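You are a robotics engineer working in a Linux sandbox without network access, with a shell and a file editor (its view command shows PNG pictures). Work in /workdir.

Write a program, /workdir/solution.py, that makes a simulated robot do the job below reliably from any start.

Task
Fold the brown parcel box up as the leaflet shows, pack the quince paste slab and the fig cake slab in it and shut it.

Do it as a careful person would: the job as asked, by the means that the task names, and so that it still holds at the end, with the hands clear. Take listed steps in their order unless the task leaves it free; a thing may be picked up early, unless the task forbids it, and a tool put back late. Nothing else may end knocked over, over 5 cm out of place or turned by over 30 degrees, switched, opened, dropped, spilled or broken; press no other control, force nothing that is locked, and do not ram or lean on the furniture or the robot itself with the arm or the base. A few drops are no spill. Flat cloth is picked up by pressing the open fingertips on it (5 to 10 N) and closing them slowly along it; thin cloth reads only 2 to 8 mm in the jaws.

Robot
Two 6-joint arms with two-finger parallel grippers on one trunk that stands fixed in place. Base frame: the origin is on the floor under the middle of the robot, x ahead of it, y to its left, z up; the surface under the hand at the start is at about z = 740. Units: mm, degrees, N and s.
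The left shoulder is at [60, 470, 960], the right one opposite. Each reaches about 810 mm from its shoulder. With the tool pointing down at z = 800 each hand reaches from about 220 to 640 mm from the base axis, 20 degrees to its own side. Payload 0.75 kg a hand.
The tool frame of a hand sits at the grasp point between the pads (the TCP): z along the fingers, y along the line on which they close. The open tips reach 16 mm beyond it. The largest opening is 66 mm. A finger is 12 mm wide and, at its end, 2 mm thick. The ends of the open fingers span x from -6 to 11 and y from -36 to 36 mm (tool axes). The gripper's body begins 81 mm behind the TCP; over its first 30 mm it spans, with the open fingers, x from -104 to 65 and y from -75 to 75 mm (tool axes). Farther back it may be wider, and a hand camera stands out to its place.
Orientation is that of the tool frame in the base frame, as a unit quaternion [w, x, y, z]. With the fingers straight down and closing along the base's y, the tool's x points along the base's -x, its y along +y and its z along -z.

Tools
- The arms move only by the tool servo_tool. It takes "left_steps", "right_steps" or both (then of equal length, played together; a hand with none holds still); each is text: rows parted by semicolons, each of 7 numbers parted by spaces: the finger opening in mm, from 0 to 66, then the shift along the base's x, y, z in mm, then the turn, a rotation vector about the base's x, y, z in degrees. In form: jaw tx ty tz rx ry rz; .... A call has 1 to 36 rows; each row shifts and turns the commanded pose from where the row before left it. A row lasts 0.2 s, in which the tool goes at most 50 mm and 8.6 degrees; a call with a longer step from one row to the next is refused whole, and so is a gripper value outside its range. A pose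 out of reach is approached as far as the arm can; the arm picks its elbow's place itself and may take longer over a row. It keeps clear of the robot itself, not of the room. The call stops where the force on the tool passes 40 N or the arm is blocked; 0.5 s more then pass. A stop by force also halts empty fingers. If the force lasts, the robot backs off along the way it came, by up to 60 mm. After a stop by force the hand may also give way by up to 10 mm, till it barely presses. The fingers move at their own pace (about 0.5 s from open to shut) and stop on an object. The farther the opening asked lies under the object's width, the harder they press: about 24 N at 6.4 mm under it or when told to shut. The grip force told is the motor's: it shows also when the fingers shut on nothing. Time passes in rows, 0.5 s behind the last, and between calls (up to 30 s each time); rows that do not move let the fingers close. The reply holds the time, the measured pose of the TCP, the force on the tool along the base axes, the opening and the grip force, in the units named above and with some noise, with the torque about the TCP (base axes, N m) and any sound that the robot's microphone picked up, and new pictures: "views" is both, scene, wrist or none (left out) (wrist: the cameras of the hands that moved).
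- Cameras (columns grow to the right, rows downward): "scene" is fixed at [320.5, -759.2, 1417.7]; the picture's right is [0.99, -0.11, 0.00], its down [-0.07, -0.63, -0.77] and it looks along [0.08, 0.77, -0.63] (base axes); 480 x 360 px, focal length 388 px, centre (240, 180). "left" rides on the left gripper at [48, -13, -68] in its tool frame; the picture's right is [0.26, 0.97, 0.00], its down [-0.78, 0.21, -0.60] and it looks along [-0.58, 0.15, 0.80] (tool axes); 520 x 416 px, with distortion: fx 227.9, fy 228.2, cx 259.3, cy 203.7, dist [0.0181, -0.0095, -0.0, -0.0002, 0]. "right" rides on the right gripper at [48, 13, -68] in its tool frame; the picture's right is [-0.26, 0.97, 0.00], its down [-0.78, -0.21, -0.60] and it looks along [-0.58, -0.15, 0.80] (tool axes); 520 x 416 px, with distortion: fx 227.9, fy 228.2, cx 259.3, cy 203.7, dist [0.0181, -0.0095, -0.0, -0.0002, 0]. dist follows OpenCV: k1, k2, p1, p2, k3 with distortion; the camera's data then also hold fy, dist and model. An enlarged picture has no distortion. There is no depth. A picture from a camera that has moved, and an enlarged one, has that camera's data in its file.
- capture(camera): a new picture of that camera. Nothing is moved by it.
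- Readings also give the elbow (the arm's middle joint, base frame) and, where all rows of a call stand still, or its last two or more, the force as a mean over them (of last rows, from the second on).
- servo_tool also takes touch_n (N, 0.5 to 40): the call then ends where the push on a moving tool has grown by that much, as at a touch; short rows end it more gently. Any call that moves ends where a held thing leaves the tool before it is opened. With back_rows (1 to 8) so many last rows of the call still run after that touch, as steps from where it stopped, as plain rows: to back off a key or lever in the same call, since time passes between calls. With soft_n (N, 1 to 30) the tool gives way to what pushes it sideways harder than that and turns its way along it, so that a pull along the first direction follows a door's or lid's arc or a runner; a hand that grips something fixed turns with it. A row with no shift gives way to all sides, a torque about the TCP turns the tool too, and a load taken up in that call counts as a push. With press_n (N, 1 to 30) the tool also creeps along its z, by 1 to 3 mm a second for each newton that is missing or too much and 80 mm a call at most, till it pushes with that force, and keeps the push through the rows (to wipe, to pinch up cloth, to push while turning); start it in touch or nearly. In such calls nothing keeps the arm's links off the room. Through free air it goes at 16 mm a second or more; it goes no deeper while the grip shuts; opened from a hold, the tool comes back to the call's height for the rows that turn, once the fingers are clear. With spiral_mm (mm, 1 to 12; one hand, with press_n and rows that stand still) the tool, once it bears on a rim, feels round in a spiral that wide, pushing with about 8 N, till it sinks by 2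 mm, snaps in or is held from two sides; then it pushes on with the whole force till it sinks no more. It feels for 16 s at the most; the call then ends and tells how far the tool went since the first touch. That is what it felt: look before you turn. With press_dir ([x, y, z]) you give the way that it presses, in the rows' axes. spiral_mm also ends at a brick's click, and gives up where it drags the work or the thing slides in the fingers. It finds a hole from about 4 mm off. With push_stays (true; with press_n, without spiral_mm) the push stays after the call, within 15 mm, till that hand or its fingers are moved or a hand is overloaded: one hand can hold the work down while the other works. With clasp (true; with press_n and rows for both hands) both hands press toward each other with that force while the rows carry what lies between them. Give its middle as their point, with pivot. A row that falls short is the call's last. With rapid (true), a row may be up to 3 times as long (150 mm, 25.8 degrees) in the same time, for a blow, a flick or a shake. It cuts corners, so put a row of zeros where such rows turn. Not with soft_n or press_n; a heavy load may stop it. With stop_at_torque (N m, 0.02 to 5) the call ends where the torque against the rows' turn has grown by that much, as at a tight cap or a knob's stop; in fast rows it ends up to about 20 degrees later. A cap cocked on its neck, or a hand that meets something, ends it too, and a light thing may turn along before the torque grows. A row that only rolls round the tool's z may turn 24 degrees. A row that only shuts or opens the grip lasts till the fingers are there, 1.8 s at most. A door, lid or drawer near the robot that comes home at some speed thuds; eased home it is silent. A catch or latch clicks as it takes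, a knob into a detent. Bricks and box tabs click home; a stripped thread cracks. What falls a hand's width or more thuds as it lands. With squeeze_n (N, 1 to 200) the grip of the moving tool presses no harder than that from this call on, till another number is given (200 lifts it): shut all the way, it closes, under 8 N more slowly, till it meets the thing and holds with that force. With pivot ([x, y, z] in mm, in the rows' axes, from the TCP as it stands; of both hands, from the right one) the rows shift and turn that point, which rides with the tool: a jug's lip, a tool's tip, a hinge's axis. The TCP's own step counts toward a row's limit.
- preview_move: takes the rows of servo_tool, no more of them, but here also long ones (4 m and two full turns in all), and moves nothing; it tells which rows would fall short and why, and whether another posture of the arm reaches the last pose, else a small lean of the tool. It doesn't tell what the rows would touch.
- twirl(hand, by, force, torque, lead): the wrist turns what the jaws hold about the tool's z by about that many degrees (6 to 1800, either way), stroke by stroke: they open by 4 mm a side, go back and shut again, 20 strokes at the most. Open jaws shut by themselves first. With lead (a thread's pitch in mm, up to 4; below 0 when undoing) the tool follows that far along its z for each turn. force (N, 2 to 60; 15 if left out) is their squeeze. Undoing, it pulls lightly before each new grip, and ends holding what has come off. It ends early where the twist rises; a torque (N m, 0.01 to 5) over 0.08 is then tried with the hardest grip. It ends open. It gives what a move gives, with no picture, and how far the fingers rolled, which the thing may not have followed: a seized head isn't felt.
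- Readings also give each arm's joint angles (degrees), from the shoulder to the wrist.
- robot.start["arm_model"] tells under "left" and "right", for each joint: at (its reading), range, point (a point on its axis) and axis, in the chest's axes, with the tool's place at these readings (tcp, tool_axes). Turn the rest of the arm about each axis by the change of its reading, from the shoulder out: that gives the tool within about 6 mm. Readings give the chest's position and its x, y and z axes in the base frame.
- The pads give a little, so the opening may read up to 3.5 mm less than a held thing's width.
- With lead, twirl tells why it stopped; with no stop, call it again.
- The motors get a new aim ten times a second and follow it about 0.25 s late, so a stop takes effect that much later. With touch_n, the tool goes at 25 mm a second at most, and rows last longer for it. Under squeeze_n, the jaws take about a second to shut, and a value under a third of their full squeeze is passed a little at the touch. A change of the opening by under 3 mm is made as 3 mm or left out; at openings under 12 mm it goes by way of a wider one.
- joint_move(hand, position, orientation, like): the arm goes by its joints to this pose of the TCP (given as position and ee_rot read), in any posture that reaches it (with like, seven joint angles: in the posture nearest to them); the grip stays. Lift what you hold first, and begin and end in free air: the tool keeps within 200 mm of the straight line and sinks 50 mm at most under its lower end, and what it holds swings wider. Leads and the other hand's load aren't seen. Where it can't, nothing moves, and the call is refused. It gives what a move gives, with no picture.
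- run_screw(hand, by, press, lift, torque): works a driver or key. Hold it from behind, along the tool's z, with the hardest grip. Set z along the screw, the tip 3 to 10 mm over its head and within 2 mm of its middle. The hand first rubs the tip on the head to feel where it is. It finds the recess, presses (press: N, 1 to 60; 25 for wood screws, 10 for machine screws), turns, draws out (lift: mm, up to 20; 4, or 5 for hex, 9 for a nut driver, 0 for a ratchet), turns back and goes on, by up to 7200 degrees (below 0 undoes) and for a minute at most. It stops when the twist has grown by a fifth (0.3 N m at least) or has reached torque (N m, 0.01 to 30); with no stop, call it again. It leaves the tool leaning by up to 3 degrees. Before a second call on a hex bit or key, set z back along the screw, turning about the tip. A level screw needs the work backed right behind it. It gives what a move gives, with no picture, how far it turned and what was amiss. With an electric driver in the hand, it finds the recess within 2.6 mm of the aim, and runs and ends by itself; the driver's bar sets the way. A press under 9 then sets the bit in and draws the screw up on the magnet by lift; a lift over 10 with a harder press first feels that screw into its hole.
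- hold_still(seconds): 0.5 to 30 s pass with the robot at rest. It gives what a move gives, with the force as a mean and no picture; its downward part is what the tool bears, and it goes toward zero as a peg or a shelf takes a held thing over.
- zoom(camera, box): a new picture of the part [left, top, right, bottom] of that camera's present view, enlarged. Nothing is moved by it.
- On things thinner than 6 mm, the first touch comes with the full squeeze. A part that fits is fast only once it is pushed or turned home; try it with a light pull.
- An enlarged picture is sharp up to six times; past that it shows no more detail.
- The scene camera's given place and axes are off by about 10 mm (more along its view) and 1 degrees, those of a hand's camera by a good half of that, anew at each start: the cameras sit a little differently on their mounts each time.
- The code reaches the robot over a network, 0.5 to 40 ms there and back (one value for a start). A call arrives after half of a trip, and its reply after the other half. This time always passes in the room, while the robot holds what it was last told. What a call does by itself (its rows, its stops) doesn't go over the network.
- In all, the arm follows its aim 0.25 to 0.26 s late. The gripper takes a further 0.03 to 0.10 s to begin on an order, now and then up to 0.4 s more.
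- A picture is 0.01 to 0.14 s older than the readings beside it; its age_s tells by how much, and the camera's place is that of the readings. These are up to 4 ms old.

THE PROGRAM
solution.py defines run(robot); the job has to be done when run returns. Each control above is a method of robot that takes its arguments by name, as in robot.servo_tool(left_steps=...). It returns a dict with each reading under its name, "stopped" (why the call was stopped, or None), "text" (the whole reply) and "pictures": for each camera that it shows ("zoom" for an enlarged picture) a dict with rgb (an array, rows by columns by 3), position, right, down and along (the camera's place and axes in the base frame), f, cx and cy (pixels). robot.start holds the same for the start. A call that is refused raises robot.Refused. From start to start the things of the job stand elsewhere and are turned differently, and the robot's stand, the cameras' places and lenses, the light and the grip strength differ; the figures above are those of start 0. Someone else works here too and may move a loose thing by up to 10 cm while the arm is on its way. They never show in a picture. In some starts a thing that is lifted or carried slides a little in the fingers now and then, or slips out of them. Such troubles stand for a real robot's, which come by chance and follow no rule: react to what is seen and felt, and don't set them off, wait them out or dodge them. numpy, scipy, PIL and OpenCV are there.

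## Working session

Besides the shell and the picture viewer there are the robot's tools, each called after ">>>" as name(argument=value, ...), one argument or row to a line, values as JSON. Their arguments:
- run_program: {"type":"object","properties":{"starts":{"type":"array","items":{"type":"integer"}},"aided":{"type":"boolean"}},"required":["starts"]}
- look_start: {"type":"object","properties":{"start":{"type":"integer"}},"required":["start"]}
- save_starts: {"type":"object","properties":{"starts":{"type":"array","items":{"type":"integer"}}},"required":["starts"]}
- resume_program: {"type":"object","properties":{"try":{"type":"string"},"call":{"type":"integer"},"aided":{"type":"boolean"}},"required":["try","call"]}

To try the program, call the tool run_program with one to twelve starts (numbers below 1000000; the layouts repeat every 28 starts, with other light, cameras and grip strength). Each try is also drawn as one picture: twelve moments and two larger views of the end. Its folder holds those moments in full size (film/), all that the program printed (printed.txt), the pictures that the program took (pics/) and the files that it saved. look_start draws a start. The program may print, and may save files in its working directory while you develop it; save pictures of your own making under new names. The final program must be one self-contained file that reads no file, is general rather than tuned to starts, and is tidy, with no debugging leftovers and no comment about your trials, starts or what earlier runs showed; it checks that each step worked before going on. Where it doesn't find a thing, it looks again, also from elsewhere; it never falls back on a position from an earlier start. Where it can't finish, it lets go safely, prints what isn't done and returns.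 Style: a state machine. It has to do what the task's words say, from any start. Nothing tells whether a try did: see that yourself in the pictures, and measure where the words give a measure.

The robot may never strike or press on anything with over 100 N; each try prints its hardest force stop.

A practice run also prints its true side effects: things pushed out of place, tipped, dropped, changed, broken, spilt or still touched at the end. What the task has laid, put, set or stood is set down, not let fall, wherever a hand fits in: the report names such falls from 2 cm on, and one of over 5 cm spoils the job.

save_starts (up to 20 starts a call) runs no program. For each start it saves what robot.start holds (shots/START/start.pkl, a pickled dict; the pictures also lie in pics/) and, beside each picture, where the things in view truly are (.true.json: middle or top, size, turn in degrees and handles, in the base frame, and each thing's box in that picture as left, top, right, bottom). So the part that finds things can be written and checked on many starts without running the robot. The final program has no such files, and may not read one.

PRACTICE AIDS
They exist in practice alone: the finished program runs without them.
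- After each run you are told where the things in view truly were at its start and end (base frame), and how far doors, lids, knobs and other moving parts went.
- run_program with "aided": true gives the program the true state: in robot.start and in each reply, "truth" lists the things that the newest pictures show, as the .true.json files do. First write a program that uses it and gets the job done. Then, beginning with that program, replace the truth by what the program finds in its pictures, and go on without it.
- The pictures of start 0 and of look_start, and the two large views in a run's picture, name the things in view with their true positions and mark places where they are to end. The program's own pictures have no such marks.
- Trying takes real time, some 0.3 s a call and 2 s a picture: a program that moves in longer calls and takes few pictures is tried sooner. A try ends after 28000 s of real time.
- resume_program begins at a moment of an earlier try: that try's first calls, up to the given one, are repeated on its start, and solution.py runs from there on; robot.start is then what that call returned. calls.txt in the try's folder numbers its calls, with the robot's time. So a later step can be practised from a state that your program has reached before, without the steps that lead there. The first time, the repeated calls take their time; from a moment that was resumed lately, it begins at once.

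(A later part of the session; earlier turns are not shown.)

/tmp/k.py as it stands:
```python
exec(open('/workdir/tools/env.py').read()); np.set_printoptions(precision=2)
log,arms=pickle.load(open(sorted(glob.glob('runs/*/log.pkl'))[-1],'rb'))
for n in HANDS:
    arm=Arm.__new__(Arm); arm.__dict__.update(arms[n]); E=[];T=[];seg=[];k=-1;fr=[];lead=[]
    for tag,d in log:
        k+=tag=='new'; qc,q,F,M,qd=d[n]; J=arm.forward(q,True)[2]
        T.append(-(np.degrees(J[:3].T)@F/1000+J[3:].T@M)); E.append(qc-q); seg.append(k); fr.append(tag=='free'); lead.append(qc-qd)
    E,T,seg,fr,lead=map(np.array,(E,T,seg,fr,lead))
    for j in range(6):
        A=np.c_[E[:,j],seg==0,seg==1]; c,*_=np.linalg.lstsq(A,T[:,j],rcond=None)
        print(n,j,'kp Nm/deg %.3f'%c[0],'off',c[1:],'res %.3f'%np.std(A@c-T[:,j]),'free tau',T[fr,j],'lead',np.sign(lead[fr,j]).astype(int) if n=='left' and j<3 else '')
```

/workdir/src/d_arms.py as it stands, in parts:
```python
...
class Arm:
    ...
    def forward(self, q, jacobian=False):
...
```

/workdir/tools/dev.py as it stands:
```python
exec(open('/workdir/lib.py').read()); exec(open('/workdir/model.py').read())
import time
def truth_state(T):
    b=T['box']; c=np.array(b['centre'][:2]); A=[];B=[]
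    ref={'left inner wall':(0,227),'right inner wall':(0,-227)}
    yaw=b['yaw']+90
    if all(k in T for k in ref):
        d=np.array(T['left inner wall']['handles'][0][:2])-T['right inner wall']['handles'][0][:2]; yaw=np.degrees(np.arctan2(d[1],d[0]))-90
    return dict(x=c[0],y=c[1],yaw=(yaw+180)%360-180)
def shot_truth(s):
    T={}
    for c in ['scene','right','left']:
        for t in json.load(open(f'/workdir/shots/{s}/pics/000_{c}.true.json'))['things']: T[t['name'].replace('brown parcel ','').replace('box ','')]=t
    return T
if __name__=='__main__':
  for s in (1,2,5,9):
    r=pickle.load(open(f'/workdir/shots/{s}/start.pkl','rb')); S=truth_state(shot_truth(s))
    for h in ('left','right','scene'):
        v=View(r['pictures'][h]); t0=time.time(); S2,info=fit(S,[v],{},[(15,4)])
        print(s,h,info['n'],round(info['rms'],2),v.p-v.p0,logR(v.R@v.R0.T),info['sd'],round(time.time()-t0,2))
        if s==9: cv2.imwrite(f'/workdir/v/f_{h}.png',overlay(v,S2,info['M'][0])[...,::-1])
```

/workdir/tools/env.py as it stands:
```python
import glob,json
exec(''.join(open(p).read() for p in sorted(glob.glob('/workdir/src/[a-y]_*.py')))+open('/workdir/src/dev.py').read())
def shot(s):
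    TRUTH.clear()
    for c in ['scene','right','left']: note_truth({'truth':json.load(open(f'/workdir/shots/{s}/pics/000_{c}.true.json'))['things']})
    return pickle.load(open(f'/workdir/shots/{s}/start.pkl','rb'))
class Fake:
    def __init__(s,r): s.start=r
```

```bash
cd /workdir; cat >> /tmp/k.py <<'EOF'
n='left'; arm.__dict__.update(arms[n])
for tag,d in log[:19]:
    qc,q,F,M,qd=d[n]; J=arm.forward(q,True)[2]; t=-(np.degrees(J[:3].T)@F/1000+J[3:].T@M)
    print(tag,'E',qc-q,'tau',t,'F',F,'M',M,'dp',(arm.forward(qc)[0]-arm.forward(q)[0]).round(1))
EOF
python3 /tmp/k.py | tail -19
```

```text
new E [-0.22  0.9   0.45  0.12 -0.2  -0.15] tau [-0.03  0.99  0.7  -0.08 -0.09  0.03] F [ 0.6 -0.3  2.9] M [ 0.02  0.16 -0.09] dp [-4.   4.2 -6.9]
 E [ 0.12  0.84 -0.37 -0.85 -0.01  0.37] tau [-0.42  0.05 -1.76  0.18 -0.98  0.03] F [-4.3  2.5  3.2] M [-0.06  0.16 -0.09] dp [-0.7  0.6 -4.5]
 E [-0.01  1.31  0.78 -0.39 -0.39 -0.27] tau [ 0.06  4.8   3.68 -0.64  0.19 -0.06] F [ 2.9 -2.2 11.6] M [-0.17  0.19 -0.01] dp [ -8.    6.4 -10.7]
 E [-0.09  1.95 -0.69 -0.21 -0.21  0.33] tau [ 0.19  4.8  -3.25  0.58 -2.22  0.07] F [-12.2  11.3  22.6] M [ 0.13  0.   -0.08] dp [ -0.4   1.7 -10.3]
 E [ 0.17 -0.19  0.53 -1.   -0.15  0.73] tau [ 0.4   1.13  2.7  -0.4   0.72 -0.06] F [ 5.3 -3.1 -0.1] M [-0.1   0.12  0.01] dp [-3.6  2.3 -1. ]
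 E [ 0.42  2.26 -0.72 -0.37  0.37  1.23] tau [ 1.76  5.53 -2.92  0.71 -1.5   0.1 ] F [-9.9 15.3 24.9] M [ 0.13  0.1  -0.15] dp [ -5.2  -0.7 -11.9]
 E [-0.19  0.09  0.29 -0.64 -0.16  0.55] tau [-0.57  0.97  0.23 -0.09 -0.55  0.02] F [-1.1 -0.7  3.4] M [-0.07  0.2  -0.11] dp [-1.2  3.1 -1.8]
 E [ 0.84  1.93 -0.31 -0.25  0.14  0.41] tau [ 2.2   4.83 -1.68  0.55 -0.85  0.02] F [-6.1 13.  20. ] M [ 0.13 -0.02 -0.01] dp [ -7.8  -1.5 -11.2]
 E [-0.17 -0.11  0.69 -0.8   0.49  0.29] tau [ 0.51  1.48  2.73 -0.33  0.92  0.02] F [ 4.9 -2.5  0.7] M [ 0.02 -0.17  0.05] dp [-5.7  3.8 -1.7]
 E [ 0.54  2.32 -0.86 -1.57 -0.39  1.15] tau [ 0.5   5.76 -2.5   0.28 -2.31 -0.06] F [-10.9  11.4  25.3] M [-0.03  0.39 -0.09] dp [ -2.8   0.5 -12.8]
 E [ 0.04  0.2   0.44 -1.81  0.33  1.36] tau [ 0.37  2.81  3.74 -0.45  0.73 -0.  ] F [ 5.8 -3.4  4.4] M [-0.05  0.16 -0.06] dp [-5.4  3.8 -3.4]
 E [ 0.1  -1.2   0.07  0.28  0.17 -0.39] tau [-0.12 -1.63 -1.22  0.12 -0.04 -0.02] F [-0.8  0.  -4.7] M [-0.06 -0.14  0.07] dp [ 0.9 -2.1  7.4]
free E [ 0.34  0.57 -0.09 -0.03  0.28  0.46] tau [-0.09 -0.56 -2.3   0.27 -1.   -0.03] F [-4.8  4.1  0.1] M [-0.08 -0.15  0.08] dp [-2.9 -0.8 -3.2]
free E [-0.09  0.76  0.42 -0.07  0.14 -0.28] tau [-0.33  1.08  1.29 -0.29  0.14  0.03] F [ 1.2 -2.1  2.6] M [ 0.09  0.13 -0.09] dp [-4.   3.4 -6.5]
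free E [ 0.22 -0.85  0.48 -0.11  0.23  0.39] tau [ 0.08 -0.59  1.39 -0.08  0.89 -0.03] F [ 4.3 -3.6 -3.6] M [0.   0.06 0.02] dp [-2.8  0.6  2.8]
free E [-0.34  0.74 -0.61 -1.15  0.75  0.85] tau [-0.51  0.04 -1.49  0.28 -0.61  0.03] F [-4.5  1.7  1.6] M [ 0.08 -0.15  0.06] dp [ 0.5  1.8 -3. ]
free E [-0.23  0.64 -0.18 -0.35  0.24 -0.21] tau [-1.01 -0.35 -1.97  0.11 -1.01 -0.04] F [-5.8  0.5  0.8] M [ 0.01 -0.11  0.1 ] dp [-0.3  1.9 -3.5]
free E [ 0.3  -1.31  0.42 -0.79  0.23  0.86] tau [ 0.8  -0.74  1.21 -0.06  0.88 -0.02] F [ 5.3 -1.7 -3.4] M [ 0.01  0.15 -0.06] dp [-2.5 -0.2  6.1]
new E [-0.22  0.9  -0.45  0.12 -0.2  -0.15] tau [-0.73  0.25 -1.59  0.39 -1.16  0.02] F [-4.6  1.6  3.6] M [-0.06  0.11 -0.1 ] dp [ 1.9  1.  -4.5]
```

```bash
cd /workdir; ls; ls src tools runs; wc -l src/*.py
```

```text
exp.py
exp2.py
kin.py
lib.py
lib0.py
model.py
pics
runs
shots
solution.py
src
start0
tools
v
runs:
003_start0
004_start0
005_start0
006_start0
007_start0
008_start0
009_start0
010_start0
011_start0
012_start0
013_start0
014_start20
015_start0
015_start20
016_start0
016_start20
017_start0
018_start0
019_start0
020_start0
021_start0
022_start0
023_start0
024_start0

src:
a_math.py
b_box.py
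c_vision.py
d_arms.py
dev.py
e_job.py

tools:
build.py
check.py
dev.py
env.py
fric.py
geom.py
mosaic.py
sheet.py
summ.py
t.py
   55 src/a_math.py
   80 src/b_box.py
  162 src/c_vision.py
  216 src/d_arms.py
   67 src/dev.py
   88 src/e_job.py
  668 total
```

```bash
cd /workdir; cat src/a_math.py src/b_box.py src/d_arms.py
```

```text
import cv2
import numpy as np
from scipy.spatial.transform import Rotation

TABLE = 740.0
HANDS = ('left', 'right')
SIDE = {'left': 1, 'right': -1}
TIP = np.array([3.5, 0.0, 16.5])  # middle of the fingertips' ends, from the TCP, in tool axes
UP = np.array([0.0, 0.0, 1.0])


def unit(v):
    v = np.asarray(v, float)
    return v / np.linalg.norm(v)


def sind(a):
    return np.sin(np.radians(a))


def cosd(a):
    return np.cos(np.radians(a))


def rotv(v):
    """Rotation matrix of a rotation vector in degrees."""
    return cv2.Rodrigues(np.radians(np.asarray(v, float)))[0]


def log_rot(R):
    """Rotation vector, in degrees, of a rotation matrix."""
    return np.degrees(Rotation.from_matrix(R).as_rotvec())


def quat_rot(q):
    return Rotation.from_quat([q[1], q[2], q[3], q[0]]).as_matrix()


def frame(z, x=None, y=None):
    """Tool axes with the given z, and x or y as near as can be to the one given."""
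    z = unit(z)
    if x is not None:
        x = unit(np.asarray(x, float) - z * np.dot(x, z))
        y = np.cross(z, x)
    else:
        y = unit(np.asarray(y, float) - z * np.dot(y, z))
        x = np.cross(y, z)
    return np.column_stack([x, y, z])


def nearest_rotation(M):
    U, _, V = np.linalg.svd(M)
    return U @ V


# ---------------------------------------------------------------- the box
# Box axes: origin under the middle of the floor panel, u toward the lid, v to the left, z up.
# A box state is a dict of x, y, yaw and the angle of each crease (0 is flat).

def mirrored(points):
    return list(points) + [(u, -v) for u, v in points[::-1]]


def cut_blank():
    """Panel name -> (parent, point on its crease, crease axis, outline on the flat blank)."""
    panels = {
        'base': (None, None, None, mirrored([(-56.5, 98.2), (56.5, 98.2)])),
        'front': ('base', (-56.5, 0), (0, 1),
                  mirrored([(-111, 3), (-114, 8), (-121.4, 10.8), (-121.4, 95), (-56.5, 95)])),
        'back': ('base', (56.5, 0), (0, -1), mirrored([(56.5, 95), (121.6, 95)])),
        'lid': ('back', (121.6, 0), (0, -1), mirrored([(121.6, 87.6), (231.6, 87.6)])),
        'flap': ('lid', (231.4, 0), (0, -1),
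                 mirrored([(231.6, 82.5), (272.4, 82.4), (282.1, 79.7), (288.3, 72.1), (290.4, 61.7)])),
    }
    ear = [(59.6, 95), (59.8, 143.5), (63.3, 146.9), (103.8, 146.8), (117.6, 122.3), (119.3, 95)]
    outer = [(-57, 98.2), (-58.3, 102), (-58.3, 163.3), (58.3, 163.3), (58.3, 102), (57, 98.2)]
    top = [(-54, 163.3), (-53.7, 170.1), (53.7, 170.1), (54, 163.3)]
    half = [(-53.7, 170.1), (-50.9, 231.8), (-40.4, 231.8), (-39, 234.6), (-20.8, 234.6), (-19.4, 231.8)]
    inner = half + [(-u, v) for u, v in half[::-1]]
    wing = [(124.4, 87.6), (126.1, 98.2), (131.1, 109.1), (140.6, 120.6), (153.8, 131.8), (170.9, 142.6),
            (205.4, 142.8), (224.9, 87.6)]
    for side, s in SIDE.items():
        for name, parent, crease, points in (
                ('outer', 'base', 98.2, outer), ('top', side + ' outer', 163.3, top),
                ('inner', side + ' top', 170.1, inner), ('front ear', 'front', 95, [(-u, v) for u, v in ear[::-1]]),
                ('back ear', 'back', 95, ear), ('wing', 'lid', 87.2, wing)):
            panels[f'{side} {name}'] = (parent, (0, s * crease), (s, 0), [(u, s * v) for u, v in points[::s]])
    return panels


PANELS = cut_blank()
NAMES = list(PANELS)
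CARD = 3.0


def placed(box):
    """Panel name -> (R, t), which carries a point of the flat blank to its place in the room."""
    out = {}
    for name, (parent, at, axis, _) in PANELS.items():
        if parent is None:
            out[name] = (rotv([0, 0, box['yaw']]), np.array([box['x'], box['y'], TABLE]))
        else:
            R, t = out[parent]
            Q = rotv(np.array([*axis, 0.0]) * box.get(name, 0))
            pivot = np.array([*at, CARD / 2])
            out[name] = (R @ Q, t + R @ (pivot - Q @ pivot))
    return out


def edge_samples(step=5.0):
    rows = []
    for i, name in enumerate(NAMES):
        points = np.array(PANELS[name][3], float)
        for a, b in zip(points, np.roll(points, -1, 0)):
            n = int(round(np.linalg.norm(b - a) / step))
            rows += [(i, *(a + (b - a) * (j + 0.5) / n), *unit(b - a)) for j in range(n)]
    rows = np.array(rows)
    return rows[:, 0].astype(int), rows[:, 1:3], rows[:, 3:5]


EDGE_PANEL, EDGE_AT, EDGE_DIR = edge_samples()


def to_room(places, panel, points):
    R = np.array([places[n][0] for n in NAMES])[panel]
    t = np.array([places[n][1] for n in NAMES])[panel]
    return np.einsum('nij,nj->ni', R, points) + t


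def outline(places, name, z):
    points = np.array(PANELS[name][3], float)
    R, t = places[name]
    return np.c_[points, np.full(len(points), z)] @ R.T + t


# ---------------------------------------------------------------- moving

JOINTS = [0, 1, 3, 4, 5, 6]
DEAD_BAND = np.array([0.22, 0.9, 0.45, 0.12, 0.2, 0.15])


class Arm:
    """Kinematics of one arm from the robot's own model."""

    def __init__(self, model, chest):
        self.at = np.array(model['at'])[JOINTS]
        self.range = np.array(model['range'])[JOINTS]
        self.points = np.array(model['point'])[JOINTS] + chest
        self.axes = np.array([unit(model['axis'][i]) for i in JOINTS])
        self.tcp = np.array(model['tcp']) + chest
        self.tool = nearest_rotation(np.array(model['tool_axes']).T)

    def forward(self, q, jacobian=False):
        R, t, axes, points = np.eye(3), np.zeros(3), [], []
        for axis, point, turn in zip(self.axes, self.points, q - self.at):
            axes.append(R @ axis)
            points.append(R @ point + t)
            Q = rotv(axis * turn)
            R, t = R @ Q, R @ (point - Q @ point) + t
        p, R = R @ self.tcp + t, R @ self.tool
        if not jacobian:
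            return p, R
        return p, R, np.hstack([np.radians(np.cross(axes, p - np.array(points))), axes]).T

    def inverse(self, p, R, q):
        weight = np.array([1, 1, 1, 3, 3, 3.0])
        for _ in range(60):
            now, axes, J = self.forward(q, True)
            error = np.r_[p - now, log_rot(R @ axes.T)] * weight
            if np.linalg.norm(error) < 0.02:
                break
            J = J * weight[:, None]
            step = np.linalg.solve(J.T @ J + 0.01 * np.eye(6), J.T @ error)
            q = np.clip(q + step * min(1, 15 / np.abs(step).max()), self.range[:, 0], self.range[:, 1])
        return q, np.linalg.norm(error)


class Hand:
    """One hand. Poses are those of the point midway between the fingertips, corrected by the calibration:
    tip and axes are where it is, aim and R where it was last sent."""

    def __init__(self, name, start):
        self.name = name
        self.arm = Arm(start['arm_model'][name], np.array(start['chest position'], float))
        self.offset, self.mount = np.zeros(6), np.zeros(6)
        self.lag = np.zeros(6)
        self.jaw = min(66, round(start[name + '_opening']))
        self.read(start)
        self.sync()

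    def read(self, reply):
        self.told = (np.array(reply[self.name + '_position'], float), quat_rot(reply[self.name + '_ee_rot']))
        self.joints = self.arm.inverse(*self.told, np.array(reply[self.name + '_joint angles'])[JOINTS])[0]
        p, self.axes = self.arm.forward(self.joints + self.offset)
        self.tip = p + self.axes @ TIP
        self.force = np.array(reply[self.name + '_ft_force'])
        self.opening = reply[self.name + '_opening']

    def sync(self):
        """Take the place where the hand has come to rest as its aim."""
        self.q, self.aim, self.R = self.joints, self.tip, self.axes
        self.command = self.arm.forward(self.q + self.lag)

    def ease(self, direction, part):
        """Let go of the push on what the hand touches, and take up part of the dead band toward a direction."""
        self.q, self.aim, self.R = self.joints, self.tip, self.axes
        turn = np.linalg.solve(self.arm.forward(self.q, True)[2], np.r_[direction, 0, 0, 0])
        self.lag = part * DEAD_BAND * np.clip(turn / 0.05, -1, 1)

    def path(self, way, mm, deg):
        """Cut way points (tip, axes, jaw; None keeps the last) into steps of at most mm and deg."""
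        p, R, jaw = self.aim, self.R, self.jaw
        steps = []
        for point in way:
            q, Q, opening = (*point, None, None)[:3]
            q = p if q is None else np.asarray(q, float)
            Q = R if Q is None else Q
            jaw = jaw if opening is None else opening
            turn = log_rot(Q @ R.T)
            n = int(max(1, np.ceil(np.linalg.norm(q - p) / mm), np.ceil(np.linalg.norm(turn) / deg)))
            steps += [(p + (q - p) * i / n, rotv(turn * i / n) @ R, jaw) for i in range(1, n + 1)]
            p, R = q, Q
        return steps

    def rows(self, steps):
        """Servo rows for the steps. Each joint is led by its dead band in the way that it last turned."""
        rows = []
        for tip, R, jaw in steps:
            q, miss = self.arm.inverse(tip - R @ TIP, R, self.q + self.offset)
            q = q - self.offset
            watch(self, q, miss, tip)  # DEV
            self.lag = np.clip(self.lag + (q - self.q) * DEAD_BAND / 0.08, -DEAD_BAND, DEAD_BAND)
            p, Q = self.arm.forward(q + self.lag)
            shift, turn = p - self.command[0], log_rot(Q @ self.command[1].T)
            part = 1 / max(1, np.linalg.norm(shift) / 49, np.linalg.norm(turn) / 8.5)
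            rows.append(' '.join(f'{value:.3f}' for value in (jaw, *(part * shift), *(part * turn))))
            self.command = (self.command[0] + part * shift, rotv(part * turn) @ self.command[1])
            self.q, self.aim, self.R, self.jaw = q, tip, R, jaw
        return ';'.join(rows)

    def posture(self, tip, R, flipped):
        """Joint angles for a pose, with the wrist bent the usual way or the other."""
        best = (np.inf, None)
        for roll in (-130, -45, 45, 130):
            for twist in (-120, 0, 120):
                seed = np.array([35, 30, 110, roll, -50 if flipped else 50, twist], float)
                q, miss = self.arm.inverse(tip - R @ TIP, R, seed)
                best = min(best, (miss + 100 * ((q[4] < 0) != flipped), q), key=lambda pair: pair[0])
                if best[0] < 0.1:
                    return best[1]
        return best[1]

    def camera_pose(self, view, offset, mount):
        p, R = self.arm.forward(view.joints + offset)
        return R @ rotv(mount[3:]) @ view.in_tool[0], p + R @ (view.in_tool[1] + mount[:3])


class Rig:
    """Both hands and the cameras."""

    def __init__(self, robot):
        self.robot = robot
        self.reply = robot.start
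        self.hands = {name: Hand(name, robot.start) for name in HANDS}
        self.scene_shift = np.zeros(6)

    def take(self, reply):
        self.reply = reply
        for hand in self.hands.values():
            hand.read(reply)

    def move(self, ways, mm=30, deg=6, free=False, **options):
        """Run way points for one or both hands. False if the robot stopped on the way."""
        paths = {name: self.hands[name].path(way, mm, deg) for name, way in ways.items()}
        count = max(len(path) for path in paths.values())
        for path in paths.values():
            path += [path[-1]] * (count - len(path))
        for i in range(0, count, 36):
            rows = {name + '_steps': self.hands[name].rows(path[i:i + 36]) for name, path in paths.items()}
            self.take(self.robot.servo_tool(**rows, **options))
            remark(self)  # DEV
            if self.reply['stopped']:
                for hand in self.hands.values():
                    hand.lag = np.zeros(6)
                    hand.sync()
                return False
        if free:
            for name in paths:
                self.hands[name].sync()
        return True

    def swing(self, name, tip, R, flipped):
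        """Go to a pose through free air by the joints, with the wrist bent the usual way or the other."""
        hand = self.hands[name]
        q = hand.posture(tip, R, flipped) - hand.offset
        p, Q = hand.arm.forward(q)
        x, y, z, w = Rotation.from_matrix(Q).as_quat()
        self.take(self.robot.joint_move(hand=name, position=p.tolist(), orientation=[w, x, y, z],
                                        like=np.insert(q, 2, 0).tolist()))
        remark(self)  # DEV
        hand.lag = np.zeros(6)
        hand.sync()

    def view(self, camera, picture=None):
        """A view from that camera, placed by the calibration."""
        if picture is None:
            reply = self.robot.capture(camera=camera)
            note_truth(reply)  # DEV
            picture = reply['pictures'][camera]
        view = View(picture, camera)
        if camera in HANDS:
            hand = self.hands[camera]
            p, R = hand.told
            view.joints, view.in_tool = hand.joints, (R.T @ view.R, R.T @ (view.p - p))
            view.R, view.p = hand.camera_pose(view, hand.offset, hand.mount)
        else:
            view.R, view.p = rotv(self.scene_shift[3:]) @ view.R, view.p + self.scene_shift[:3]
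        return view

    def calibrate(self, box, views):
        """Find joint offsets, camera mounts and the blank's place from views already matched to the blank.

        Returns the blank's place and the worst view's median misfit in pixels."""
        arm_sigma = [1, 0.5, 0.5, 2, 2, 2] + [6] * 3 + [0.5] * 3
        sigma = np.array([50, 50, 20] + arm_sigma * 2 + [12] * 3 + [1] * 3)

        def state(x):
            return {'x': box['x'] + x[0], 'y': box['y'] + x[1], 'yaw': box['yaw'] + x[2]}

        def misfits(x):
            places, out = placed(state(x)), []
            for v in views:
                if v.camera in HANDS:
                    own = x[3 + 12 * HANDS.index(v.camera):]
                    pose = self.hands[v.camera].camera_pose(v, own[:6], own[6:12])
                else:
                    pose = rotv(x[30:33]) @ v.told[0], v.told[1] + x[27:30]
                out.append(v.misfit(places, v.matches, pose))
            return out

        x = np.zeros(len(sigma))
        for width in (8, 2, 0.8):
            x, _ = robust_step(lambda x: np.concatenate(misfits(x)), x, sigma, width)
        for i, hand in enumerate(self.hands.values()):
            hand.offset, hand.mount = x[3 + 12 * i:][:6], x[9 + 12 * i:][:6]
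            hand.read(self.reply)
            hand.sync()
        self.scene_shift = x[27:33]
        return state(x), max(np.median(np.abs(m)) for m in misfits(x))
```

```bash
cd /workdir; cat src/c_vision.py src/e_job.py src/dev.py exp.py
```

```text
# ---------------------------------------------------------------- seeing

class View:
    """One picture, freed of distortion, with the camera's pose (R, p) and simple colour maps."""

    def __init__(self, picture, camera):
        self.camera = camera
        self.f = float(picture['f'])
        self.centre = np.array([picture['cx'], picture['cy']], float)
        self.rgb = picture['rgb']
        if picture.get('dist') is not None:
            K = np.array([[self.f, 0, self.centre[0]], [0, picture['fy'], self.centre[1]], [0, 0, 1]])
            square = K.copy()
            square[1, 1] = self.f
            self.rgb = cv2.undistort(self.rgb, K, np.asarray(picture['dist'], float), None, square)
        self.R = nearest_rotation(np.column_stack([picture['right'], picture['down'], picture['along']]))
        self.p = np.array(picture['position'], float)
        self.told = (self.R, self.p)
        r, g, b = cv2.split(cv2.GaussianBlur(self.rgb.astype(np.float32), (0, 0), 0.7))
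        total = r + g + b + 12
        self.light, self.warm, self.red, self.contrast = total / 3, (r - b) / total, (r - g) / total, r - b
        self.card = ((self.warm > 0.07) & (self.light > 45) & (self.red < 0.75 * self.warm)).astype(np.float32)
        self.table = ((self.warm < 0) & (self.light > 45)).astype(np.float32)

    def project(self, points, pose=None):
        R, p = pose or (self.R, self.p)
        local = (points - p) @ R
        return self.centre - 0.5 + self.f * local[..., :2] / np.maximum(local[..., 2:], 5), local[..., 2]

    @staticmethod
    def sample(image, xy):
        xy = xy.astype(np.float32)
        return cv2.remap(image, xy[..., 0], xy[..., 1], cv2.INTER_LINEAR, borderMode=cv2.BORDER_CONSTANT)

    def paint(self, mask, polygon):
        depth = (polygon - self.p) @ self.R[:, 2] - 10
        kept = []
        for i in range(len(polygon)):
            j = (i + 1) % len(polygon)
            if depth[i] > 0:
                kept.append(polygon[i])
            if depth[i] * depth[j] < 0:
                kept.append(polygon[i] + (polygon[j] - polygon[i]) * depth[i] / (depth[i] - depth[j]))
        if len(kept) > 2:
            cv2.fillPoly(mask, [np.round(self.project(np.array(kept))[0] * 8).astype(np.int32)], 1, shift=3)

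    def silhouette(self, places):
        mask = np.zeros(self.warm.shape, np.uint8)
        for name in NAMES:
            for z in (0, CARD):
                self.paint(mask, outline(places, name, z))
        return mask.astype(np.float32)

    def match(self, places, reach):
        """Pair points on the model's silhouette with card-to-table steps up to reach pixels away."""
        def pixels(flat, z):
            return self.project(to_room(places, EDGE_PANEL, np.c_[flat, np.full(len(flat), z)]))

        (under, depth), (over, _), (ahead, _) = pixels(EDGE_AT, 0), pixels(EDGE_AT, CARD), pixels(EDGE_AT + EDGE_DIR, CARD)
        along = ahead - over
        length = np.maximum(np.linalg.norm(along, axis=1), 1e-6)
        normal = np.c_[along[:, 1], -along[:, 0]] / length[:, None]
        mask = self.silhouette(places)
        gap = 2.5 + np.abs(((over - under) * normal).sum(1))[:, None] / 2
        plus, minus = (self.sample(mask, ((under + over) / 2 + s * gap * normal)[None])[0] for s in (1, -1))
        normal *= np.where(plus > minus, -1, 1)[:, None]
        upper = ((over - under) * normal).sum(1) > 0
        edge = np.where(upper[:, None], over, under)
        inside = ((edge > 3) & (edge < np.array(mask.shape[::-1]) - 4)).all(1)
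        index = np.nonzero((np.minimum(plus, minus) < 0.1) & inside & (depth > 20) & (length * depth / self.f > 0.2))[0]
        if not len(index):
            return index, np.zeros((0, 3)), np.zeros((0, 2)), np.zeros((0, 2))
        k = np.arange(-reach - 3, reach + 4)
        line = edge[index, None] + k[None, :, None] * normal[index, None]
        card, table = self.sample(self.card, line) > 0.5, self.sample(self.table, line) > 0.5
        value = self.sample(self.contrast, line)
        clean = card[:, :-6] & card[:, 1:-5] & table[:, 5:-1] & table[:, 6:]
        score = np.where(clean, (value[:, 2:-4] - value[:, 4:-2]) / (1 + (k[3:-3] / reach) ** 2), 0)
        row, best = np.arange(len(index)), score.argmax(1)
        high, low = value[row, best + 1], value[row, best + 5]
        part = sum(np.clip((value[row, best + m] - low) / np.maximum(high - low, 1), 0, 1) for m in (2, 3, 4))
        found = edge[index] + (k[best + 3] - 1.5 + part)[:, None] * normal[index]
        got = score[row, best] > 0
        index = index[got]
        return EDGE_PANEL[index], np.c_[EDGE_AT[index], CARD * upper[index]], found[got], normal[index]

    def misfit(self, places, matches, pose=None):
        panel, points, found, normal = matches
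        return ((self.project(to_room(places, panel, points), pose)[0] - found) * normal).sum(1)


def robust_step(residual, x, sigma, width):
    """One Gauss-Newton step on pixel residuals, with a Cauchy loss and a zero-mean prior on x."""
    r = residual(x)
    J = np.column_stack([(residual(x + 0.02 * e) - r) / 0.02 for e in np.eye(len(x))])
    step = np.zeros(len(x))
    for scale in (3, 3, 1, 1, 1, 1):
        w = 0.25 / width ** 2 / (1 + ((r + J @ step) / (scale * width)) ** 2)
        A = J.T @ (J * w[:, None]) + np.diag(1 / sigma ** 2)
        step = -np.linalg.solve(A, J.T @ (w * r) + x / sigma ** 2)
    return x + step, np.sqrt(np.diag(np.linalg.inv(A)))


def fit_box(box, views, free, camera_sigma, reaches=(24, 16, 10, 6, 4, 3)):
    """Fit the values named in free (name -> prior spread) and each camera's pose to the silhouettes.

    Returns the new box state, the spread left on each value and the number of edge points that agree."""
    keys = list(free)
    sigma = np.r_[[free[k] for k in keys], np.tile(np.repeat(camera_sigma, 3), len(views))]
    start = [(v.R, v.p) for v in views]

    def state(x):
        return {**box, **{k: box.get(k, 0) + d for k, d in zip(keys, x)}}

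    def pose(x, i):
        d = x[len(keys) + 6 * i:][:6]
        return rotv(d[3:]) @ start[i][0], start[i][1] + d[:3]

    def residual(x):
        places = placed(state(x))
        return np.concatenate([v.misfit(places, v.matches, pose(x, i)) for i, v in enumerate(views)])

    x = np.zeros(len(sigma))
    for reach in reaches:
        places = placed(state(x))
        for v in views:
            v.matches = v.match(places, reach)
        x, spread = robust_step(residual, x, sigma, max(0.8, reach / 4))
        for i, v in enumerate(views):
            v.R, v.p = pose(x, i)
    return state(x), dict(zip(keys, spread)), int((np.abs(residual(x)) < 1.2).sum())


CELL = 4.0
GRID_X, GRID_Y = np.arange(-100, 900, CELL), np.arange(-700, 700, CELL)


def from_above(view, image, height):
    """An image of the view laid on a level grid (rows along x, columns along y) at that height."""
    grid = np.stack(np.broadcast_arrays(GRID_X[:, None], GRID_Y[None, :], TABLE + height), -1)
    xy, depth = view.project(grid)
    return view.sample(image, xy) * (depth > 20)


def search_blank(views):
    """Coarse place of the flat blank: the best overlap of its shape with card-coloured parts of the table."""
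    evidence = sum(from_above(v, v.card - v.table, CARD) for v in views).astype(np.float32)
    half = 80
    best = (0, None)
    for yaw in range(-180, 180, 4):
        places = placed({'x': 0, 'y': 0, 'yaw': yaw})
        shape = np.zeros((2 * half + 1,) * 2, np.uint8)
        for name in NAMES:
            cv2.fillPoly(shape, [np.round(outline(places, name, 0)[:, 1::-1] / CELL + half).astype(np.int32)], 1)
        rim = cv2.dilate(shape, np.ones((15, 15), np.uint8))
        score = cv2.matchTemplate(evidence, 2 * shape.astype(np.float32) - rim, cv2.TM_CCORR)
        i, j = np.unravel_index(score.argmax(), score.shape)
        if score[i, j] > max(best[0], 0.25 * shape.sum()):
            best = (score[i, j], {'x': GRID_X[i + half], 'y': GRID_Y[j + half], 'yaw': float(yaw)})
    return best[1]


# ---------------------------------------------------------------- the job

def lean(hand, toward_u=0.0, outward=0.0, spin=0.0):
    """Tool axes pointing down, the wrist leaning ahead and to its own side; at spin 0 the camera faces the robot."""
    s = SIDE[hand]
    back = np.array([sind(toward_u), s * sind(outward), np.sqrt(1 - sind(toward_u) ** 2 - sind(outward) ** 2)])
    return frame(-back, x=[-cosd(spin), s * sind(spin), 0])


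STILL = (None,)
SURVEY = (((-50, 150, 250), (0, 0, 0)), ((-10, 150, 150), (0, 20, 0)), ((50, 160, 120), (20, 38, 0)),
          ((30, 150, 120), (10, 25, 50)), ((60, 150, 140), (0, 0, 95)), ((60, 150, 150), (-22, 0, 45)),
          ((0, 150, 150), (0, 10, -40)), ((-30, 190, 240), (0, 0, 10)))


class Job:
    def __init__(self, robot):
        self.rig = Rig(robot)
        self.hands = self.rig.hands
        self.box = None

    def survey(self):
        """Look at the flat blank from several sides and calibrate the arms and cameras on it."""
        rig = self.rig
        views = [rig.view(c, rig.reply['pictures'][c]) for c in (*HANDS, 'scene')]
        box = search_blank(views)
        box, _, _ = fit_box(box, views, {'x': 30, 'y': 30, 'yaw': 5}, (12, 2.5), (30, 24, 16, 10))
        kept = []
        for (dx, dy, z), angles in SURVEY:
            rig.move({h: [([box['x'] + dx, box['y'] + SIDE[h] * dy, TABLE + z], lean(h, *angles), 66), STILL, STILL]
                      for h in HANDS}, mm=40, deg=7.5, free=True, views='wrist')
            kept += [rig.view(h, rig.reply['pictures'][h]) for h in HANDS]
        kept.append(rig.view('scene'))
        counts = [fit_box(box, [v], {}, (15, 4), (36, 30, 24, 16, 10, 6, 4, 3))[2] for v in kept]
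        print(counts)  # DEV
        self.box, worst = rig.calibrate(box, [v for v, n in zip(kept, counts) if n > 60])
        print('worst', worst)  # DEV
        return kept

    # -- places and simple moves

    @property
    def axes(self):
        return rotv([0, 0, self.box['yaw']])

    def at(self, u, v, z):
        return self.axes @ [u, v, z] + [self.box['x'], self.box['y'], TABLE]

    def on_panel(self, name, u, v, z, **angles):
        """Room place of a point of the flat blank, and the panel's turn, with some creases at other angles."""
        R, t = placed({**self.box, **angles})[name]
        return R @ [u, v, z] + t, R

    def hold(self, name, u, v, R, jaw=0):
        """Pin the card to the table with the fingertips."""
        self.rig.move({name: [(self.at(u, v, 90), R, jaw), (self.at(u, v, 18),)]}, free=True)
        self.rig.move({name: [(self.at(u, v, CARD - 5), R)]}, mm=6)

    def lift_off(self, name, height=80):
        hand = self.hands[name]
        self.rig.move({name: [(hand.aim + [0, 0, 15],), (hand.aim + [0, 0, height],)]}, mm=20, free=True)

    def scoop(self, name, edge, inward, R, radius, angle, jaw=66):
        """Raise a flat panel by its edge: the lower finger lands beside it, leans on it and lifts it round its crease."""
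        rig, hand = self.rig, self.hands[name]
        touching = edge + jaw / 2 * np.sign(R[:, 1] @ inward) * R[:, 1] + 5 * abs(R[2, 0]) * UP
        start = touching - 4 * inward
        rig.move({name: [(start + 40 * UP, R, jaw), (start + 12 * UP,)]}, free=True)
        rig.move({name: [(start - UP, R)]}, mm=5)
        touching[2] = hand.tip[2]
        rig.move({name: [(touching + 7 * inward,)]}, mm=2.5)
        print('   in', self.axes.T @ (hand.tip - touching), hand.force)  # DEV
        way = []
        for a in np.r_[1:5, 5:angle + 1:3]:
            push = np.interp(a, [10, 35], [7, 4])
            way.append((touching + (push + radius * (1 - cosd(a))) * inward + radius * sind(a) * UP,))
        return rig.move({name: way}, mm=3)

    def look(self, cameras=HANDS, free=None, spread=6):
        """Update the box's place, and the creases named in free, from new pictures."""
        views = [self.rig.view(c) for c in cameras]
        free = {'x': spread, 'y': spread, 'yaw': spread / 3, **(free or {})}
        box, left_over, count = fit_box(self.box, views, free, (0.7, 0.25))
        print('   look', count, ' '.join(f'{short(k)}={box[k]:.1f}~{left_over[k]:.1f}' for k in free), truth_line())  # DEV
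        for v in views:  # DEV
            cv2.imwrite(f'o{self.rig.robot.n:03d}_{v.camera}.jpg', overlay(v, box)[..., ::-1])  # DEV
        self.box = box
        return left_over
import pickle, base64, sys
np.set_printoptions(precision=1,suppress=True,linewidth=220)
TRUTH={}; FRESH={}
RENAME={'front wall':'front','back wall':'back','tuck flap':'flap'}
def tname(n):
    n=n.replace('brown parcel box ','').replace('brown parcel ','').replace('lid wing','wing').replace('wall top','top').replace('outer wall','outer').replace('inner wall','inner')
    return RENAME.get(n,n)
def note_truth(reply):
    d={tname(t['name']):t for t in reply.get('truth',[])}; FRESH.update(d); TRUTH.update(d)
def short(n): return ''.join(w[0] for w in n.split()) if ' ' in n else n
def truth_line():
    if 'box' not in TRUTH: return ''
    b=TRUTH['box']; s=f"T[{b['centre'][0]:.0f},{b['centre'][1]:.0f},{b['centre'][2]:.0f} y{b['yaw']+90:.0f} t{b['tilt']:.0f}] "+' '.join(f"{short(n)}={t['now']:.0f}" for n,t in sorted(FRESH.items()) if 'now' in t and abs(t['now'])>1.5)
    FRESH.clear(); return s
def true_box():
    b=TRUTH['box']; return {'x':b['centre'][0],'y':b['centre'][1],'yaw':b['yaw']+90,**{n:t['now'] for n,t in TRUTH.items() if 'now' in t}}
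WARNED={}
def watch(hand,q,miss,tip):
    if miss>1: kind='REACH'
    elif np.abs(q-hand.q).max()>25 or abs(q[4])<11: kind='SINGULAR'
    else: return
    if not WARNED.get((kind,hand.name)): print(kind,hand.name,tip,round(miss,1),q.round(0))
    WARNED[kind,hand.name]=True
def remark(rig):
    WARNED.clear(); note_truth(rig.reply)
    extra=[l for l in rig.reply['text'].split('chest axes')[1].split('\n')[1:] if not l.startswith('stops so far') and l.strip()]
    if extra or rig.reply['stopped']: print('NOTE',rig.reply['stopped'],[e[:150] for e in extra])
def overlay(v,S,k=2):
    im=cv2.resize(v.rgb,None,fx=k,fy=k,interpolation=cv2.INTER_CUBIC); T=placed(S)
    for n in NAMES:
        xy,z=v.project(outline(T,n,3))
        if z.min()>10: cv2.polylines(im,[np.round(((xy+.5)*k-.5)*8).astype(np.int32)],True,(0,255,0),1,cv2.LINE_AA,3)
    if hasattr(v,'matches'):
        for p in v.matches[2]: cv2.circle(im,tuple(np.round((p+.5)*k-.5).astype(int)),1,(255,0,255),-1)
    return im
class Counted:
    """Counts the robot calls, so that a saved state can be paired with a call number."""
    def __init__(s,robot,n=0): s._r=robot; s.n=n
    def __getattr__(s,k):
        a=getattr(s._r,k)
        if k in('start','Refused'): return a
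        def f(*x,**kw):
            s.n+=1; return a(*x,**kw)
        return f
def save_state(job,tag):
    rig=job.rig; r,rep=rig.robot,rig.reply; rig.robot=None; rig.reply=None
    d={k:v for k,v in job.__dict__.items() if k not in('rig','hands','robot')}
    hands={n:{k:v for k,v in h.__dict__.items() if k!='arm'} for n,h in rig.hands.items()}
    arms={n:h.arm.__dict__ for n,h in rig.hands.items()}
    pickle.dump((d,hands,arms,{k:v for k,v in rig.__dict__.items() if k not in('hands','robot','reply')},dict(TRUTH),r.n),open(f'state_{r.n}_{tag}.pkl','wb'))
    rig.robot,rig.reply=r,rep
def load_state(cls,robot,blob):
    d,hands,arms,rigd,T,n=pickle.loads(base64.b64decode(blob)); TRUTH.update(T)
    job=cls.__new__(cls); job.__dict__.update(d); rig=Rig.__new__(Rig); rig.__dict__.update(rigd); rig.robot=Counted(robot,n); rig.reply=robot.start; rig.hands={}
    for name in HANDS:
        h=Hand.__new__(Hand); h.__dict__.update(hands[name]); h.arm=Arm.__new__(Arm); h.arm.__dict__.update(arms[name]); rig.hands[name]=h
    job.rig=rig; job.hands=rig.hands
    for h in rig.hands.values(): h.read(robot.start)
    return job

def snap(job,tag='',w=230,at=None):
    rig=job.rig
    if not hasattr(rig,'cam'):
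        v=rig.view('scene'); rig.cam=(v.R,v.p,v.f,v.centre)
    R,p,f,c=rig.cam; l=((np.array([job.box['x']+20,job.box['y'],790.]) if at is None else at)-p)@R; u,v=c+f*l[:2]/l[2]; k=w*f/l[2]
    r=rig.robot.zoom(camera='scene',box=[int(max(0,u-k)),int(max(0,v-.75*k)),int(min(480,u+k)),int(min(360,v+.75*k))]); note_truth(r)
    print(f"#{rig.robot.n} {tag}",truth_line(),' '.join(f"{n[0]}:e{h.tip-h.aim}F{h.force.round(0)}" for n,h in job.hands.items() if np.abs(h.tip-h.aim).max()>0.01))
def ear_grip(job,side,wall,th,e,psi=20,a=46,b=10,n=0):
    s=SIDE[side]; k=1 if wall=='back' else -1
    p,R=job.on_panel(f'{side} {wall} ear',k*(56.5+a),s*(95+b),1.5+n,**{wall:th,f'{side} {wall} ear':e})
    return p,R@frame([-k*sind(psi),-s*cosd(psi),0],x=[-k,0,0])
def run(robot):
    job=load_state(Job,robot,STATE); rig=job.rig; L=job.hands['left']; A=job.axes; E=50
    p,R=ear_grip(job,'left','back',0,E)
    rig.move({'left':[(job.at(85,130,70),A@lean('left',0,20))]},free=True)
    job.hold('right',85,0,A@lean('right',0,25,0),0); job.look(['left'])
    job.scoop('left',job.at(85,147,0),A@[0,-1,0],A@lean('left',0,20),52,58); rig.view('left'); print(truth_line())
    rig.move({'left':[(L.aim+A@[0,30,10],),(L.aim+A@[0,50,60],)]},free=True)
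    rig.swing('left',job.at(95,170,90),R,True); job.look(['left'],{'left back ear':30}); e0=job.box['left back ear']
    if TRUTH['left back ear']['now']<10: return
    save_state(job,'scooped')
    G=lambda e,b,n,a=46,j=30:(ear_grip(job,'left','back',0,e,a=a,b=b,n=0)[0]+ear_grip(job,'left','back',0,e,n=n)[0]-ear_grip(job,'left','back',0,e)[0]+j/2*R[:,1]*np.sign(R[2,1]),R,j)
    rig.move({'left':[G(e0,75,-12,38)]},free=True)
    rig.move({'left':[G(e0,38,-9,38),G(35,36,-3,38),G(E,34,-2,38),G(E,10,-3)]},mm=5); snap(job,'in')
    rig.move({'left':[G(E,10,-3,j=22),G(E,10,-3,j=14),(p,R,0),STILL,STILL]},mm=6); print(L.opening)
    job.lift_off('right',30); job.hold('right',-60,35,A@lean('right',0,25,90),66); snap(job,'pinched')
    save_state(job,'pinched'); last=0
    for th in (45,100,120,145,165):
        rig.move({'left':[ear_grip(job,'left','back',t,E*cosd(t),a=46-3*(t>=90)) for t in range(last+5,th+1,5)]},mm=5,deg=5); snap(job,f'th{th}'); last=th
        if th==100: job.lift_off('right',30); rig.move({'right':[(job.at(-60,-330,150),)]},free=True); snap(job,'free')
    rig.move({'left':[ear_grip(job,'left','back',t,E*cosd(t)) for t in range(160,84,-5)]},mm=5,deg=5)
    rig.move({'left':[(None,None,30),STILL,(L.aim-70*L.R[:,2],)]},mm=10); snap(job,'released')
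```

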